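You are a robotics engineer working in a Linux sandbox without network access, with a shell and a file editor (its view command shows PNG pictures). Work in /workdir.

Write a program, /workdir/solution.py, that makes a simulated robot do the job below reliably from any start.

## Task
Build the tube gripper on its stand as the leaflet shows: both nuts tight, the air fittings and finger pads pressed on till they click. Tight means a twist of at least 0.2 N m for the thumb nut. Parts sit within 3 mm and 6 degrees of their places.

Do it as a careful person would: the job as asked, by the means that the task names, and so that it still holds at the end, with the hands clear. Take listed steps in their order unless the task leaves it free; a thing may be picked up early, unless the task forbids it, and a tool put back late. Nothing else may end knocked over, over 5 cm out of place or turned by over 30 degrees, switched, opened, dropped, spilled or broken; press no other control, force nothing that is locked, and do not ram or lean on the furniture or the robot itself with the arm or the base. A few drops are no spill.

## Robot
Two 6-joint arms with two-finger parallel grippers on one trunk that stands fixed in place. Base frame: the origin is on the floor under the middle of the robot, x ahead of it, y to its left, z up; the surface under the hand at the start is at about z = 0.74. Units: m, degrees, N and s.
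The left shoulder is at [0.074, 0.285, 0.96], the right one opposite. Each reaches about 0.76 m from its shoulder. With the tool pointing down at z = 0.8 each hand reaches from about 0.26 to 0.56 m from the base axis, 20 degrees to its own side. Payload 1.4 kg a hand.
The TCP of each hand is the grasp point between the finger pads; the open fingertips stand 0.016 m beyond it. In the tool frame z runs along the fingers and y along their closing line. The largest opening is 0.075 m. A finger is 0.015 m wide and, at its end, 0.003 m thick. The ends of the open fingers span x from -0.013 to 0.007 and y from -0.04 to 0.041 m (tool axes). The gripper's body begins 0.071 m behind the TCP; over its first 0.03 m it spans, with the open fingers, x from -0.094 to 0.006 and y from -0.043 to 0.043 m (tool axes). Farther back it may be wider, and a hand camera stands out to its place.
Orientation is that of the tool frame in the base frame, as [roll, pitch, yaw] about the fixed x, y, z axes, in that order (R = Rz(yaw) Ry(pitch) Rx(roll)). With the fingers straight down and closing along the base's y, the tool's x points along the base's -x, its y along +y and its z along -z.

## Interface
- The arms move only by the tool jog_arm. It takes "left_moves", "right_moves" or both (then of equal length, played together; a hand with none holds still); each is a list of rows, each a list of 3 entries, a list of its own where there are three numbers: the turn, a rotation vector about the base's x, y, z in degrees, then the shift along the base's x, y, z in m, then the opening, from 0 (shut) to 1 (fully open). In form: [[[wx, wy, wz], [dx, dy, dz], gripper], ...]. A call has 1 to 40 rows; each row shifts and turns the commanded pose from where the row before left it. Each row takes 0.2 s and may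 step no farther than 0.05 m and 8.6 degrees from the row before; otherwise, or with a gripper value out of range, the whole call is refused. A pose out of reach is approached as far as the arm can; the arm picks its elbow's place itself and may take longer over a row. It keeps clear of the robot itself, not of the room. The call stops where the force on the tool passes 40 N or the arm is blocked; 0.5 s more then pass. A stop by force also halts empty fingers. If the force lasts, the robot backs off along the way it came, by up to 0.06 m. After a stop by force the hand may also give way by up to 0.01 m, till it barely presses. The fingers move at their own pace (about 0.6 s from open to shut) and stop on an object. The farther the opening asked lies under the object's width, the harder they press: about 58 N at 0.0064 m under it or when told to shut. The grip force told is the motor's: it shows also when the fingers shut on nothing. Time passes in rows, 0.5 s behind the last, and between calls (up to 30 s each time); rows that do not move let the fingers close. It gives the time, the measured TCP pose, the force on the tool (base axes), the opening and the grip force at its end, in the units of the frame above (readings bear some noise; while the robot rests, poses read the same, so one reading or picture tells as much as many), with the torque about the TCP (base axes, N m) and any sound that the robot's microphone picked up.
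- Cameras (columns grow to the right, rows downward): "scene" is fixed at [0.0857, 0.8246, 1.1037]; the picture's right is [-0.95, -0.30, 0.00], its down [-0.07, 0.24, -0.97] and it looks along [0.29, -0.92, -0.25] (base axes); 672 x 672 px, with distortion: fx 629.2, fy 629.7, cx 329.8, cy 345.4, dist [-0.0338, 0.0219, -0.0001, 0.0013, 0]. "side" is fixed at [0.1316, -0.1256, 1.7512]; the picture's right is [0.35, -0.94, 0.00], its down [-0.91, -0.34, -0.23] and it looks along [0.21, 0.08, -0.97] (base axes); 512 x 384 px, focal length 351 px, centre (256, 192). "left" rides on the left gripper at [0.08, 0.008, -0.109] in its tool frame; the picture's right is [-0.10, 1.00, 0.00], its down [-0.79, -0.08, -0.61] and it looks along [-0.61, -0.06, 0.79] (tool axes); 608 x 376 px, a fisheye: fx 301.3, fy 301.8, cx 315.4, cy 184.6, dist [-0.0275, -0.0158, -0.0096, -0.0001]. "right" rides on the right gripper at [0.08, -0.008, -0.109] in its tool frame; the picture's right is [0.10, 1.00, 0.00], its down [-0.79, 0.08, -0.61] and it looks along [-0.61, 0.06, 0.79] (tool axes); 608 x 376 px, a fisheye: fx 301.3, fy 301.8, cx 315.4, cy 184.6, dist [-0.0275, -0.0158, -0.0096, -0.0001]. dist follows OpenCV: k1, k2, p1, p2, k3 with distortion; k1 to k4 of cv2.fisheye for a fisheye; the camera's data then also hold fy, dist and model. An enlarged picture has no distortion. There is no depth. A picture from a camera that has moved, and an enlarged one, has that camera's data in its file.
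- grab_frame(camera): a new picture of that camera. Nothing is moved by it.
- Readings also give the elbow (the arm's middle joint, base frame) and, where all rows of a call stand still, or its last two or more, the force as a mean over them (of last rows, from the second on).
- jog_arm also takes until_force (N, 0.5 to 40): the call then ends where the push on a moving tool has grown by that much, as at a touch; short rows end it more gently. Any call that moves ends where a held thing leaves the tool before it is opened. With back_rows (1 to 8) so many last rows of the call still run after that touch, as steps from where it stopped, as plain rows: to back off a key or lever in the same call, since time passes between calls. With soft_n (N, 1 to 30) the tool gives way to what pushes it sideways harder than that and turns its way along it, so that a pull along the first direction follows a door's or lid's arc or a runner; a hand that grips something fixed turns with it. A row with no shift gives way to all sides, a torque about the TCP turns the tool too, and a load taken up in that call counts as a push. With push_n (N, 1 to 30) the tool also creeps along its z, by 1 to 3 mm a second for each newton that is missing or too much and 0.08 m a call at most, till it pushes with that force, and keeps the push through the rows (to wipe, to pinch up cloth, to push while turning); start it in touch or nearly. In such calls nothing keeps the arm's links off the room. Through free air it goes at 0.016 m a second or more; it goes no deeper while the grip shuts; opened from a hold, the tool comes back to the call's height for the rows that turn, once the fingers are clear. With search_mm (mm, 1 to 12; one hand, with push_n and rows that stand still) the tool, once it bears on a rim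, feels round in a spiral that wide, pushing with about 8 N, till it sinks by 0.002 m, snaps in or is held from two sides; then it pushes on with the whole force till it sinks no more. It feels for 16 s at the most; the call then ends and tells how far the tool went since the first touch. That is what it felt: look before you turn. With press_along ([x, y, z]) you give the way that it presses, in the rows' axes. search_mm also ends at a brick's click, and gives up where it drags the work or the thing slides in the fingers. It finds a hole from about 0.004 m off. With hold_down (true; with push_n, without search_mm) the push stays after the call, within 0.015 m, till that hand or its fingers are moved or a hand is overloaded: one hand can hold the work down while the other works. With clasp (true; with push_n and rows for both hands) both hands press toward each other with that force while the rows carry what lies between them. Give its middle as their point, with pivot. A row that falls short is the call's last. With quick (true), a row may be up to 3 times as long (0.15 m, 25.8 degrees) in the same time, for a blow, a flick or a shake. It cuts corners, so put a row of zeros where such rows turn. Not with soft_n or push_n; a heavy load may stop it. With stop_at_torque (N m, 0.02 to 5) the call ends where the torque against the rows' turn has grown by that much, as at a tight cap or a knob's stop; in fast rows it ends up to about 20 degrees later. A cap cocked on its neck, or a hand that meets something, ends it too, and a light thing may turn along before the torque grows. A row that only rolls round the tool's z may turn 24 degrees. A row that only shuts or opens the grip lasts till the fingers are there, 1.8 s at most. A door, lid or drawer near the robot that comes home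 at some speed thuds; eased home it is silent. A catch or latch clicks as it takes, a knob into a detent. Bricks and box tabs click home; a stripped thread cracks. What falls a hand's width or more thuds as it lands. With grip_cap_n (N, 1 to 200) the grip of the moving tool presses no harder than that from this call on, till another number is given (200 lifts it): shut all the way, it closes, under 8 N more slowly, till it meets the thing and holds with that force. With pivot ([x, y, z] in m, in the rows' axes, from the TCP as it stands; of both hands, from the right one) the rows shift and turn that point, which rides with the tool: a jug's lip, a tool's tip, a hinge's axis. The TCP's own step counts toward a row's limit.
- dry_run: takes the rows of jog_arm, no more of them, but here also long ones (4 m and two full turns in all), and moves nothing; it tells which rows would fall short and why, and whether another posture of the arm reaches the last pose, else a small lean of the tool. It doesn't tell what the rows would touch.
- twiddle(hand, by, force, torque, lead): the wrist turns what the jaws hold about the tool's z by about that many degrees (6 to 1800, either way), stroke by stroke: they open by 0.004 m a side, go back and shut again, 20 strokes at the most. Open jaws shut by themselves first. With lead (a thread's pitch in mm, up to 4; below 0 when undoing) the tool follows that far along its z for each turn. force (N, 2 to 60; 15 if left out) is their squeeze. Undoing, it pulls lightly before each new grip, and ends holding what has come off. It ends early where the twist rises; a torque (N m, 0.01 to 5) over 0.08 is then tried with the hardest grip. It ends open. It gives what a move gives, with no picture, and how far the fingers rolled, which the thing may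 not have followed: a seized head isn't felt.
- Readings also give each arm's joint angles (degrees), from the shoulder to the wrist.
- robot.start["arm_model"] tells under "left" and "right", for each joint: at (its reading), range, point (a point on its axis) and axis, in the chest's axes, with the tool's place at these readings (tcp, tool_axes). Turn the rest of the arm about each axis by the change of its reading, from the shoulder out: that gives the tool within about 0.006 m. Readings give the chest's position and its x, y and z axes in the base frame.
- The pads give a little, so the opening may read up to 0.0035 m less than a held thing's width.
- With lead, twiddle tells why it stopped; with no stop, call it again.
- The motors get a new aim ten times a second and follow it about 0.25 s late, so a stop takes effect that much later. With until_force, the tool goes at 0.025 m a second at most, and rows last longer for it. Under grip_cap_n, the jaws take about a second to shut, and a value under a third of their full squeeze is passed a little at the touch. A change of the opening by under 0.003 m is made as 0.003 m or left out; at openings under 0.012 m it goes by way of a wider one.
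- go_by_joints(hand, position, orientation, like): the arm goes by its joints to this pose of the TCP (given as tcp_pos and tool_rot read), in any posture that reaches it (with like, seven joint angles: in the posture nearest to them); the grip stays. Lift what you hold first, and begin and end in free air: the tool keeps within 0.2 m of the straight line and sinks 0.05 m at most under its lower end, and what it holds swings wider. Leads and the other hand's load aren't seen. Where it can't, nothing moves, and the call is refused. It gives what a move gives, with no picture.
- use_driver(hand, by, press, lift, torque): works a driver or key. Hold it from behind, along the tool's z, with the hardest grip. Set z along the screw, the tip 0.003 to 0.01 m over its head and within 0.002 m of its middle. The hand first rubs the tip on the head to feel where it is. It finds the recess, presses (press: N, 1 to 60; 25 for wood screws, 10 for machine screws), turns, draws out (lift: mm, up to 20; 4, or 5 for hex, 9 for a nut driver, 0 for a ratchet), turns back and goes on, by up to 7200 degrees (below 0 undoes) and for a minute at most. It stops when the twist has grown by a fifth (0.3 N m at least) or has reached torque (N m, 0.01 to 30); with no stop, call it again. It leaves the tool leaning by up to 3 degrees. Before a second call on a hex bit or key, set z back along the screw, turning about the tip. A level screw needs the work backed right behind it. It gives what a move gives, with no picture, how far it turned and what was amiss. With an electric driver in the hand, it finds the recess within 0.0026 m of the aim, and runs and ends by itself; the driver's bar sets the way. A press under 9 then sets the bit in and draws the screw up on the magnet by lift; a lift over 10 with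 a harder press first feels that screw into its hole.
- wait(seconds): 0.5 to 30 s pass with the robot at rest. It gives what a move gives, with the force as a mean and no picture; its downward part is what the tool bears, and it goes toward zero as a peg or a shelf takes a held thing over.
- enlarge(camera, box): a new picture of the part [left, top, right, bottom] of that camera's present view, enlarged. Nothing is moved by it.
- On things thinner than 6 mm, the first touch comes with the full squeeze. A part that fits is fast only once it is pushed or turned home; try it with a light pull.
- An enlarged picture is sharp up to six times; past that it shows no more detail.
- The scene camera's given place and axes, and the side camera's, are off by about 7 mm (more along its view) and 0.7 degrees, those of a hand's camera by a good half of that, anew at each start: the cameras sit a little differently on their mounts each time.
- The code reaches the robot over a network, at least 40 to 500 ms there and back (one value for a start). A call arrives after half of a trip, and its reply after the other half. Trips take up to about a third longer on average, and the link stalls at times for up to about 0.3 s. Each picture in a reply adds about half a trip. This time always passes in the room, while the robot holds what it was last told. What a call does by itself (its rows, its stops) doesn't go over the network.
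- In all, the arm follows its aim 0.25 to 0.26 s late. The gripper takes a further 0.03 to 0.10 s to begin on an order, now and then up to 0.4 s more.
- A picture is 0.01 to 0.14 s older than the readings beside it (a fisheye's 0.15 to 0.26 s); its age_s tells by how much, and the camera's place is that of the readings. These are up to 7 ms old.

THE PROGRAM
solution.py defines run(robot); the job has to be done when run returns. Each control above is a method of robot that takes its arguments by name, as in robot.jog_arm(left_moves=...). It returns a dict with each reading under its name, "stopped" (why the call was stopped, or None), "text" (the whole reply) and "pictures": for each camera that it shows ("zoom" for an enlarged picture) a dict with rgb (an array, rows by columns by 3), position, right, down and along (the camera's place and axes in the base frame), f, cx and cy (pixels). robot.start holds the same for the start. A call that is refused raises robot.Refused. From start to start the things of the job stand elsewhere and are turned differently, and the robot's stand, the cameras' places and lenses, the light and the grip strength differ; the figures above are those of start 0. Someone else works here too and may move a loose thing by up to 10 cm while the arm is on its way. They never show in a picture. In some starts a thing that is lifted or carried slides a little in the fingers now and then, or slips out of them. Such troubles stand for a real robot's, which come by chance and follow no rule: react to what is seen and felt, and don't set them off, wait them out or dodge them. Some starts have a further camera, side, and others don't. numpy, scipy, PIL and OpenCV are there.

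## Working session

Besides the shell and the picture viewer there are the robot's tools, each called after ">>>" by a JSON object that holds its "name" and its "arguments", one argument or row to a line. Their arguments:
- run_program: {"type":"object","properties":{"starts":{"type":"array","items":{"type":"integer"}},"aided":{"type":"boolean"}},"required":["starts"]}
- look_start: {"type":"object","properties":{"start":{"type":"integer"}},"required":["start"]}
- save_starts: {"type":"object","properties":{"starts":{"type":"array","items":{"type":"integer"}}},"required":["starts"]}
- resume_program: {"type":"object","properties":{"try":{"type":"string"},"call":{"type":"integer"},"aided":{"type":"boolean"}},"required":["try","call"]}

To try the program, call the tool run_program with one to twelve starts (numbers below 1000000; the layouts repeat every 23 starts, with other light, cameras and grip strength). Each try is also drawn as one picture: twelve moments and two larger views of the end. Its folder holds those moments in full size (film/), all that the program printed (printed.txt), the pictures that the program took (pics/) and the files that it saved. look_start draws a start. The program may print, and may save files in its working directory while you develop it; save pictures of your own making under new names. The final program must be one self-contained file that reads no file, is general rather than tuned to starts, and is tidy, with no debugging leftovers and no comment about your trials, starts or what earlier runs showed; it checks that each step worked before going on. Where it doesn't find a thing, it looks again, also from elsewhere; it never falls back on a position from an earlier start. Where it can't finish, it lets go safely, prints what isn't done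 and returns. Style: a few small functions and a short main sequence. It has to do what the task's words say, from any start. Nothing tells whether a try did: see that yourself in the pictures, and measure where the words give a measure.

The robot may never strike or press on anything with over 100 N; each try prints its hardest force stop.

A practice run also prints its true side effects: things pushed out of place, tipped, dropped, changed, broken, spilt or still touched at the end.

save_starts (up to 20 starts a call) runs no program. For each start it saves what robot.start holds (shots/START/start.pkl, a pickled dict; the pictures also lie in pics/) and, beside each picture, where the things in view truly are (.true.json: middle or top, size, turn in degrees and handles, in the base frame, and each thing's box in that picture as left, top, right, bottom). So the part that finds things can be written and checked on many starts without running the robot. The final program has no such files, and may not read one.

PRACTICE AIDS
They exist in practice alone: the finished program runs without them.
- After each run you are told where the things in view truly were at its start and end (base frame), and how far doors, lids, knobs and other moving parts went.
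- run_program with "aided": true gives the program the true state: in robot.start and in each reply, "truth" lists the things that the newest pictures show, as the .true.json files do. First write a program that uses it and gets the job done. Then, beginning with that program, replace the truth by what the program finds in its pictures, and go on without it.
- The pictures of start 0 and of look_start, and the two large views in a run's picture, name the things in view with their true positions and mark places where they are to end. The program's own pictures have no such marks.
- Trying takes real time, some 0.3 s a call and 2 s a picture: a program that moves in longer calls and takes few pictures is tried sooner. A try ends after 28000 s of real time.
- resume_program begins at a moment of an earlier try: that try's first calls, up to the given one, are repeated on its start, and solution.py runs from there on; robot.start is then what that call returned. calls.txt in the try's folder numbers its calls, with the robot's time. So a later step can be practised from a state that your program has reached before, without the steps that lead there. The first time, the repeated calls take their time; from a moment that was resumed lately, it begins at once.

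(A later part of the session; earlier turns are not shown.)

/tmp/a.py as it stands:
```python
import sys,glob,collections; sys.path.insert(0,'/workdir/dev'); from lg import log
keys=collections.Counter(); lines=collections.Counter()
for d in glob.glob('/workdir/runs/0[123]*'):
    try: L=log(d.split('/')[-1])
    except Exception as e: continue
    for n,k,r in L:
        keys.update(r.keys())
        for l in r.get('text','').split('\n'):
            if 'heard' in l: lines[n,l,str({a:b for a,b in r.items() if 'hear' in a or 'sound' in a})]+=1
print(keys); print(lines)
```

```bash
cd /workdir && sed -i 's/for n,k,r in L:/for n,k,r in [x for x in L if len(x)==3]:/' /tmp/a.py && python /tmp/a.py; cat runs/026_start0/printed.txt runs/027_start0/printed.txt | cut -c1-150 | grep -v "array" | head -60
```

```text
Counter({'stopped': 2424, 'text': 2424, 'time': 1849, 'left_tcp_pos': 1849, 'left_tool_rot': 1849, 'left_ft_force': 1849, 'left_wrist_torque': 1849, 'left_width': 1849, 'left_grasp_force': 1849, 'left_joint angles': 1849, 'left_elbow': 1849, 'right_tcp_pos': 1849, 'right_tool_rot': 1849, 'right_ft_force': 1849, 'right_wrist_torque': 1849, 'right_width': 1849, 'right_grasp_force': 1849, 'right_joint angles': 1849, 'right_elbow': 1849, 'chest position': 1849, 'chest axes': 1849, "right joints allow a turn about the tool's z of": 732, 'left_mean force': 731, 'right_mean force': 731, "left joints allow a turn about the tool's z of": 515, 'truth': 412, '2.09 times; it has an f, cx and cy of its own': 50, '2.10 times; it has an f, cx and cy of its own': 48, '2.11 times; it has an f, cx and cy of its own': 32, 'stops so far': 30, '1.51 times; it has an f, cx and cy of its own': 28, '2.08 times; it has an f, cx and cy of its own': 28, 'arm_model': 24, '2.04 times; it has an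 f, cx and cy of its own': 21, '2.05 times; it has an f, cx and cy of its own': 17, '1.52 times; it has an f, cx and cy of its own': 17, '1.76 times; it has an f, cx and cy of its own': 15, '2.32 times; it has an f, cx and cy of its own': 14, '2.07 times; it has an f, cx and cy of its own': 12, '2.33 times; it has an f, cx and cy of its own': 10, '1.60 times; it has an f, cx and cy of its own': 9, '2.12 times; it has an f, cx and cy of its own': 9, '1.75 times; it has an f, cx and cy of its own': 8, '2.31 times; it has an f, cx and cy of its own': 8, '4.53 times; it has an f, cx and cy of its own': 8, '1.90 times; it has an f, cx and cy of its own': 8, '4.40 times; it has an f, cx and cy of its own': 6, '1.88 times; it has an f, cx and cy of its own': 5, '2.06 times; it has an f, cx and cy of its own': 5, '1.77 times; it has an f, cx and cy of its own': 4, '4.64 times; it has an f, cx and cy of its own': 4, '4.52 times; it has an f, cx and cy of its own': 4, 'taken': 4, '7.01 times; it has an f, cx and cy of its own': 4, 'stopped in row 1 (left hand)': 3, '1.86 times; it has an f, cx and cy of its own': 3, '4.63 times; it has an f, cx and cy of its own': 3, '4.54 times; it has an f, cx and cy of its own': 3, '6.85 times; it has an f, cx and cy of its own': 3, '1.48 times; it has an f, cx and cy of its own': 3, '1.89 times; it has an f, cx and cy of its own': 3, '4.13 times; it has an f, cx and cy of its own': 3, '4.19 times; it has an f, cx and cy of its own': 3, '4.57 times; it has an f, cx and cy of its own': 3, '4.66 times; it has an f, cx and cy of its own': 3, '4.46 times; it has an f, cx and cy of its own': 3, '5.74 times; it has an f, cx and cy of its own': 3, '2.03 times; it has an f, cx and cy of its own': 2, '4.60 times; it has an f, cx and cy of its own': 2, '4.73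 times; it has an f, cx and cy of its own': 2, '4.56 times; it has an f, cx and cy of its own': 2, '4.50 times; it has an f, cx and cy of its own': 2, '5.58 times; it has an f, cx and cy of its own': 2, '5.62 times; it has an f, cx and cy of its own': 2, '5.55 times; it has an f, cx and cy of its own': 2, '5.53 times; it has an f, cx and cy of its own': 2, '1.47 times; it has an f, cx and cy of its own': 2, 'heard': 2, '1.91 times; it has an f, cx and cy of its own': 2, '4.15 times; it has an f, cx and cy of its own': 2, '4.48 times; it has an f, cx and cy of its own': 2, '4.09 times; it has an f, cx and cy of its own': 2, '1.74 times; it has an f, cx and cy of its own': 2, '2.41 times; it has an f, cx and cy of its own': 2, '4.81 times; it has an f, cx and cy of its own': 2, '6.91 times; it has an f, cx and cy of its own': 2, '1.92 times; it has an f, cx and cy of its own': 2, '4.55 times; it has an f, cx and cy of its own': 2, '6.94 times; it has an f, cx and cy of its own': 2, '6.84 times; it has an f, cx and cy of its own': 2, 'the right tool went since the first touch': 2, '2.17 times; it has an f, cx and cy of its own': 2, '2.30 times; it has an f, cx and cy of its own': 2, '4.70 times; it has an f, cx and cy of its own': 2, '3.97 times; it has an f, cx and cy of its own': 2, '1.87 times; it has an f, cx and cy of its own': 2, '1.59 times; it has an f, cx and cy of its own': 2, '5.70 times; it has an f, cx and cy of its own': 2, '5.75 times; it has an f, cx and cy of its own': 2, '5.69 times; it has an f, cx and cy of its own': 2, '1.43 times; it has an f, cx and cy of its own': 2, '5.40 times; it has an f, cx and cy of its own': 2, '4.65 times; it has an f, cx and cy of its own': 2, '0.90 times; it has an f, cx and cy of its own': 1, '1.61 times; it has an f, cx and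 cy of its own': 1, '4.20 times; it has an f, cx and cy of its own': 1, '4.21 times; it has an f, cx and cy of its own': 1, '4.68 times; it has an f, cx and cy of its own': 1, '4.01 times; it has an f, cx and cy of its own': 1, '3.98 times; it has an f, cx and cy of its own': 1, '4.16 times; it has an f, cx and cy of its own': 1, '4.06 times; it has an f, cx and cy of its own': 1, '4.47 times; it has an f, cx and cy of its own': 1, '4.58 times; it has an f, cx and cy of its own': 1, '1.23 times; it has an f, cx and cy of its own': 1, '5.57 times; it has an f, cx and cy of its own': 1, '5.61 times; it has an f, cx and cy of its own': 1, '5.54 times; it has an f, cx and cy of its own': 1, 'stopped in row 18 (right hand)': 1, '4.62 times; it has an f, cx and cy of its own': 1, '7.18 times; it has an f, cx and cy of its own': 1, '6.68 times; it has an f, cx and cy of its own': 1, '6.77 times; it has an f, cx and cy of its own': 1, '4.23 times; it has an f, cx and cy of its own': 1, '4.14 times; it has an f, cx and cy of its own': 1, '4.02 times; it has an f, cx and cy of its own': 1, '4.00 times; it has an f, cx and cy of its own': 1, '4.61 times; it has an f, cx and cy of its own': 1, 'stopped in row 6 (right hand)': 1, '2.18 times; it has an f, cx and cy of its own': 1, '4.39 times; it has an f, cx and cy of its own': 1, '4.44 times; it has an f, cx and cy of its own': 1, '4.88 times; it has an f, cx and cy of its own': 1, '5.04 times; it has an f, cx and cy of its own': 1, '5.02 times; it has an f, cx and cy of its own': 1, '4.25 times; it has an f, cx and cy of its own': 1, '4.38 times; it has an f, cx and cy of its own': 1, '4.37 times; it has an f, cx and cy of its own': 1, '4.85 times; it has an f, cx and cy of its own': 1, '6.92 times; it has an f, cx and cy of its own':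 1, '1.41 times; it has an f, cx and cy of its own': 1, '1.42 times; it has an f, cx and cy of its own': 1, '2.21 times; it has an f, cx and cy of its own': 1, '1.73 times; it has an f, cx and cy of its own': 1, '4.31 times; it has an f, cx and cy of its own': 1, '4.67 times; it has an f, cx and cy of its own': 1, '4.72 times; it has an f, cx and cy of its own': 1, '4.08 times; it has an f, cx and cy of its own': 1, '4.05 times; it has an f, cx and cy of its own': 1, '5.32 times; it has an f, cx and cy of its own': 1, '1.63 times; it has an f, cx and cy of its own': 1, '1.58 times; it has an f, cx and cy of its own': 1, '5.77 times; it has an f, cx and cy of its own': 1, '1.69 times; it has an f, cx and cy of its own': 1, '2.20 times; it has an f, cx and cy of its own': 1, '2.02 times; it has an f, cx and cy of its own': 1, '2.34 times; it has an f, cx and cy of its own': 1, '0.86 times; it has an f, cx and cy of its own': 1, 'stopped in row 4 (left hand)': 1, '1.85 times; it has an f, cx and cy of its own': 1, '4.12 times; it has an f, cx and cy of its own': 1, '4.41 times; it has an f, cx and cy of its own': 1, '4.07 times; it has an f, cx and cy of its own': 1, '4.04 times; it has an f, cx and cy of its own': 1, '4.59 times; it has an f, cx and cy of its own': 1, '4.45 times; it has an f, cx and cy of its own': 1, '5.19 times; it has an f, cx and cy of its own': 1, '4.77 times; it has an f, cx and cy of its own': 1, '4.84 times; it has an f, cx and cy of its own': 1, '4.97 times; it has an f, cx and cy of its own': 1, '4.98 times; it has an f, cx and cy of its own': 1, '6.95 times; it has an f, cx and cy of its own': 1, '6.82 times; it has an f, cx and cy of its own': 1, '1.62 times; it has an f, cx and cy of its own': 1, '6.75 times; it has an f, cx and cy of its own':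 1, '1.56 times; it has an f, cx and cy of its own': 1, '5.82 times; it has an f, cx and cy of its own': 1, '1.50 times; it has an f, cx and cy of its own': 1, '1.49 times; it has an f, cx and cy of its own': 1, '1.82 times; it has an f, cx and cy of its own': 1, '1.95 times; it has an f, cx and cy of its own': 1, '1.93 times; it has an f, cx and cy of its own': 1, 'stopped in row 1 (right hand)': 1, '7.13 times; it has an f, cx and cy of its own': 1, '1.31 times; it has an f, cx and cy of its own': 1, '7.11 times; it has an f, cx and cy of its own': 1, '1.27 times; it has an f, cx and cy of its own': 1, '5.65 times; it has an f, cx and cy of its own': 1, '5.76 times; it has an f, cx and cy of its own': 1, '5.80 times; it has an f, cx and cy of its own': 1, '5.46 times; it has an f, cx and cy of its own': 1, '5.31 times; it has an f, cx and cy of its own': 1, '5.29 times; it has an f, cx and cy of its own': 1, '5.37 times; it has an f, cx and cy of its own': 1, '5.50 times; it has an f, cx and cy of its own': 1, '5.34 times; it has an f, cx and cy of its own': 1, '6.86 times; it has an f, cx and cy of its own': 1, '6.62 times; it has an f, cx and cy of its own': 1, '5.93 times; it has an f, cx and cy of its own': 1, '5.16 times; it has an f, cx and cy of its own': 1, '6.18 times; it has an f, cx and cy of its own': 1, '1.53 times; it has an f, cx and cy of its own': 1, '6.32 times; it has an f, cx and cy of its own': 1, '4.17 times; it has an f, cx and cy of its own': 1, '3.86 times; it has an f, cx and cy of its own': 1, '3.89 times; it has an f, cx and cy of its own': 1, '4.75 times; it has an f, cx and cy of its own': 1, '5.25 times; it has an f, cx and cy of its own': 1, '1.25 times; it has an f, cx and cy of its own': 1, '7.46 times; it has an f, cx and cy of its own':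 1})
Counter({('jog_arm', 'heard: snap', "{'heard': 'snap'}"): 2})
[0 641s c1] plan red fitting right w 13.3 open 29.3 29.3 tilt 0.0 0.0 q [ 50.  41.  74.  63.  -1. -99.] [ 50.  41.  75.  62.  -1. -99.] final
[4 655s c2]   observe body v 1 sup 0.69 col 0.93 turn [ 0.1  0.1 -0.3] shift [ 0.3 -1.  -0.7] sd [0.09 0.09 0.1  0.13 0.11 0.26]
[15 668s c2] CHECK held 532
[16 669s c2]     3 part-goal turn [ 0.   0.1 -0. ] shift [-0.7  0.7  4. ] F [2.7, 6.1, 7.1] w 13.3
[16 669s c2] lag [-1.2  0.9  1.4 -0.4  2.1 -0.2]
[17 670s c2]     6 part-goal turn [ 0. -0.  0.] shift [-0.4  0.   3.6] F [-7.3, -2.9, 4.7] w 13.3
[17 670s c2] lag [-1.2  1.9  1.6 -1.1  2.  -0.2]
[18 671s c2]     9 part-goal turn [0.1 0.1 0.1] shift [-0.6  0.4  2.4] F [-7.7, -2.9, 7.0] w 13.3
[18 671s c2] lag [-1.2  3.1  1.4 -1.2  2.  -0.2]
[19 672s c2]     0 part-goal turn [ 0.1 -0.   0. ] shift [ 0.4 -0.1  4.8] F [-2.9, 0.7, 0.5] w 13.3
[20 674s c2]     12 part-goal turn [0.2 0.1 0.1] shift [-0.4  0.6  1.7] F [-5.0, 0.3, 10.4] w 13.3
[20 674s c2] lag [-1.2  3.9  1.7 -1.8  2.  -0.2]
[21 675s c2]     15 part-goal turn [0.2 0.1 0.1] shift [-0.7  0.6  1. ] F [-2.6, 4.0, 13.4] w 13.3
[21 675s c2] lag [-1.3  4.8  2.1 -2.5  2.  -0.2]
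[22 676s c2]     18 part-goal turn [ 0.1 -0.   0.1] shift [-0.6  0.9 -0.4] F [-0.5, 5.5, 17.7] w 13.3
[22 676s c2] lag [-1.2  5.5  2.7 -3.2  2.1 -0.1]
[23 677s c2]     0 part-goal turn [0.2 0.1 0.2] shift [0.1 0.5 3.3] F [6.6, 11.5, 2.7] w 13.3
[24 679s c2]    > heard: snap
[24 679s c2]    > stops so far: 1, the hardest at 40 N
[24 679s c2]    > stopped in row 6 (right hand): the force on the tool passed its limit at 40 N (the readings are from after the stop); the commanded 
[24 679s c2] TROUBLE the right arm stopped: stopped in row 6 (right hand): the force on the tool passed its limit at 40 N (the readings are from after
[25 681s c2]    > stops so far: 1, the hardest at 40 N
[26 682s c2]    > stops so far: 1, the hardest at 40 N
[11 672s c6] inspect pad True v 3 [261.1 -11.9 758.3] moved 3.4 tilt 92.0 sup 0.72 col 0.96 doubt 0.17
[11 672s c7] plan pad right w 20 open 36.0 36.0 tilt 17.0 75.0 q [ 39.  34. 117.  26. -19.  92.] [ 18.  23. 117. -11. -68. -38.] final
[15 685s c7]   observe pad v 4 sup 0.88 col 1.00 turn [ 0.3 -1.1  0.3] shift [-1.2  1.4 -0.2] sd [0.15 0.24 0.41 0.29 0.05 0.07]
[25 695s c7]   feel_hold pad v 5 sup 0.79 col 0.95 turn [ 0.1 -0.8 -0.7] shift [-1.1 -0.1  1.8] sd [0.19 0.13 0.52 0.18 0.06 0.06]
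[28 702s c7]   observe body v 6 sup 0.59 col 0.86 turn [-0.   0.1 -0.4] shift [ 0.6 -0.2 -0.7] sd [0.09 0.14 0.19 0.22 0.13 0.1 ]
[30 704s c7]   feel_hold pad v 7 sup 0.73 col 0.97 turn [-0.3  0.7  0.6] shift [-0.5  0.2  0.8] sd [0.2  0.15 0.6  0.19 0.07 0.07]
[35 708s c7]   observe body v 8 sup 0.59 col 0.95 turn [-0.1  0.  -0.1] shift [ 0.  -0.1  0.1] sd [0.08 0.16 0.19 0.21 0.11 0.09]
[41 714s c7]     above part-goal turn [-0. -0. -0.] shift [-0.4 -0.3 13.4] F [1.5, 0.6, 0.1] w 19.1
[41 714s c7] CHECK above 558
[42 714s c7]    > taken
[43 716s c7]     down part-goal turn [-0.3 -0.4  0.2] shift [-0.4  0.1  8.8] F [-1.3, -0.3, 3.5] w 19.1
[44 716s c7]    > taken
[45 718s c8]     [1. 0. 0.] part-goal turn [ 1.2 -0.1  0.6] shift [ 0.2 -1.4  9.2] F [-4.2, -0.4, 0.2] w 19.1
[46 719s c8]     [-1. -0. -0.] part-goal turn [-0.8 -0.3  0.2] shift [ 0.2  5.4 10.7] F [3.6, 0.0, 0.3] w 19.1
[47 720s c8]     [0. 1. 0.] part-goal turn [ 0.2 -0.1 -0. ] shift [5.4 2.7 9.7] F [-3.4, -2.2, 1.1] w 19.1
[48 722s c8]     [-0. -1. -0.] part-goal turn [-0.8 -0.5  1. ] shift [-2.5  2.  10.1] F [-0.6, 2.5, -1.1] w 19.1
[50 724s c8]     3 part-goal turn [ 0.  -0.2  0.1] shift [-0.6  1.4  8.2] F [-1.9, 1.3, 1.3] w 19.1
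[51 726s c8]     6 part-goal turn [ 0.2  1.  -0.5] shift [-0.9  1.2  0.7] F [2.0, 1.9, 4.8] w 19.1
[52 728s c8]     9 part-goal turn [ 0.5  1.1 -0.8] shift [-1.1  0.8 -0.4] F [-0.3, 1.5, 6.8] w 19.1
[53 730s c8]     12 part-goal turn [ 0.5  1.5 -0.7] shift [-1.8  1.1 -1.7] F [-0.1, 2.4, 9.1] w 19.1
[54 731s c8]    > heard: snap
[54 731s c8]     15 part-goal turn [ 0.8  1.6 -0.9] shift [-1.7  1.2 -3.4] F [3.4, 3.8, 12.2] w 19.1
[55 731s c8]    > taken
[56 733s c8]     0 part-goal turn [ 0.   0.5 -0.3] shift [-0.4  0.3  1.4] F [3.9, 0.5, 1.7] w 19.1
[60 737s c8] done pad v 9 sup 0.80 [ 0.1 -0.4 -0.1 -0.8  0.9  0.9]
[60 737s c8] CHECK pad 577
[61 737s c8]    > taken
[64 743s c8] inspect blue fitting True v 10 [ 500.8 -109.5  757. ] moved 1.6 tilt 90.0 sup 0.75 col 0.74 doubt 0.16
[64 743s c9] TROUBLE no grip gets the blue fitting to its place
```

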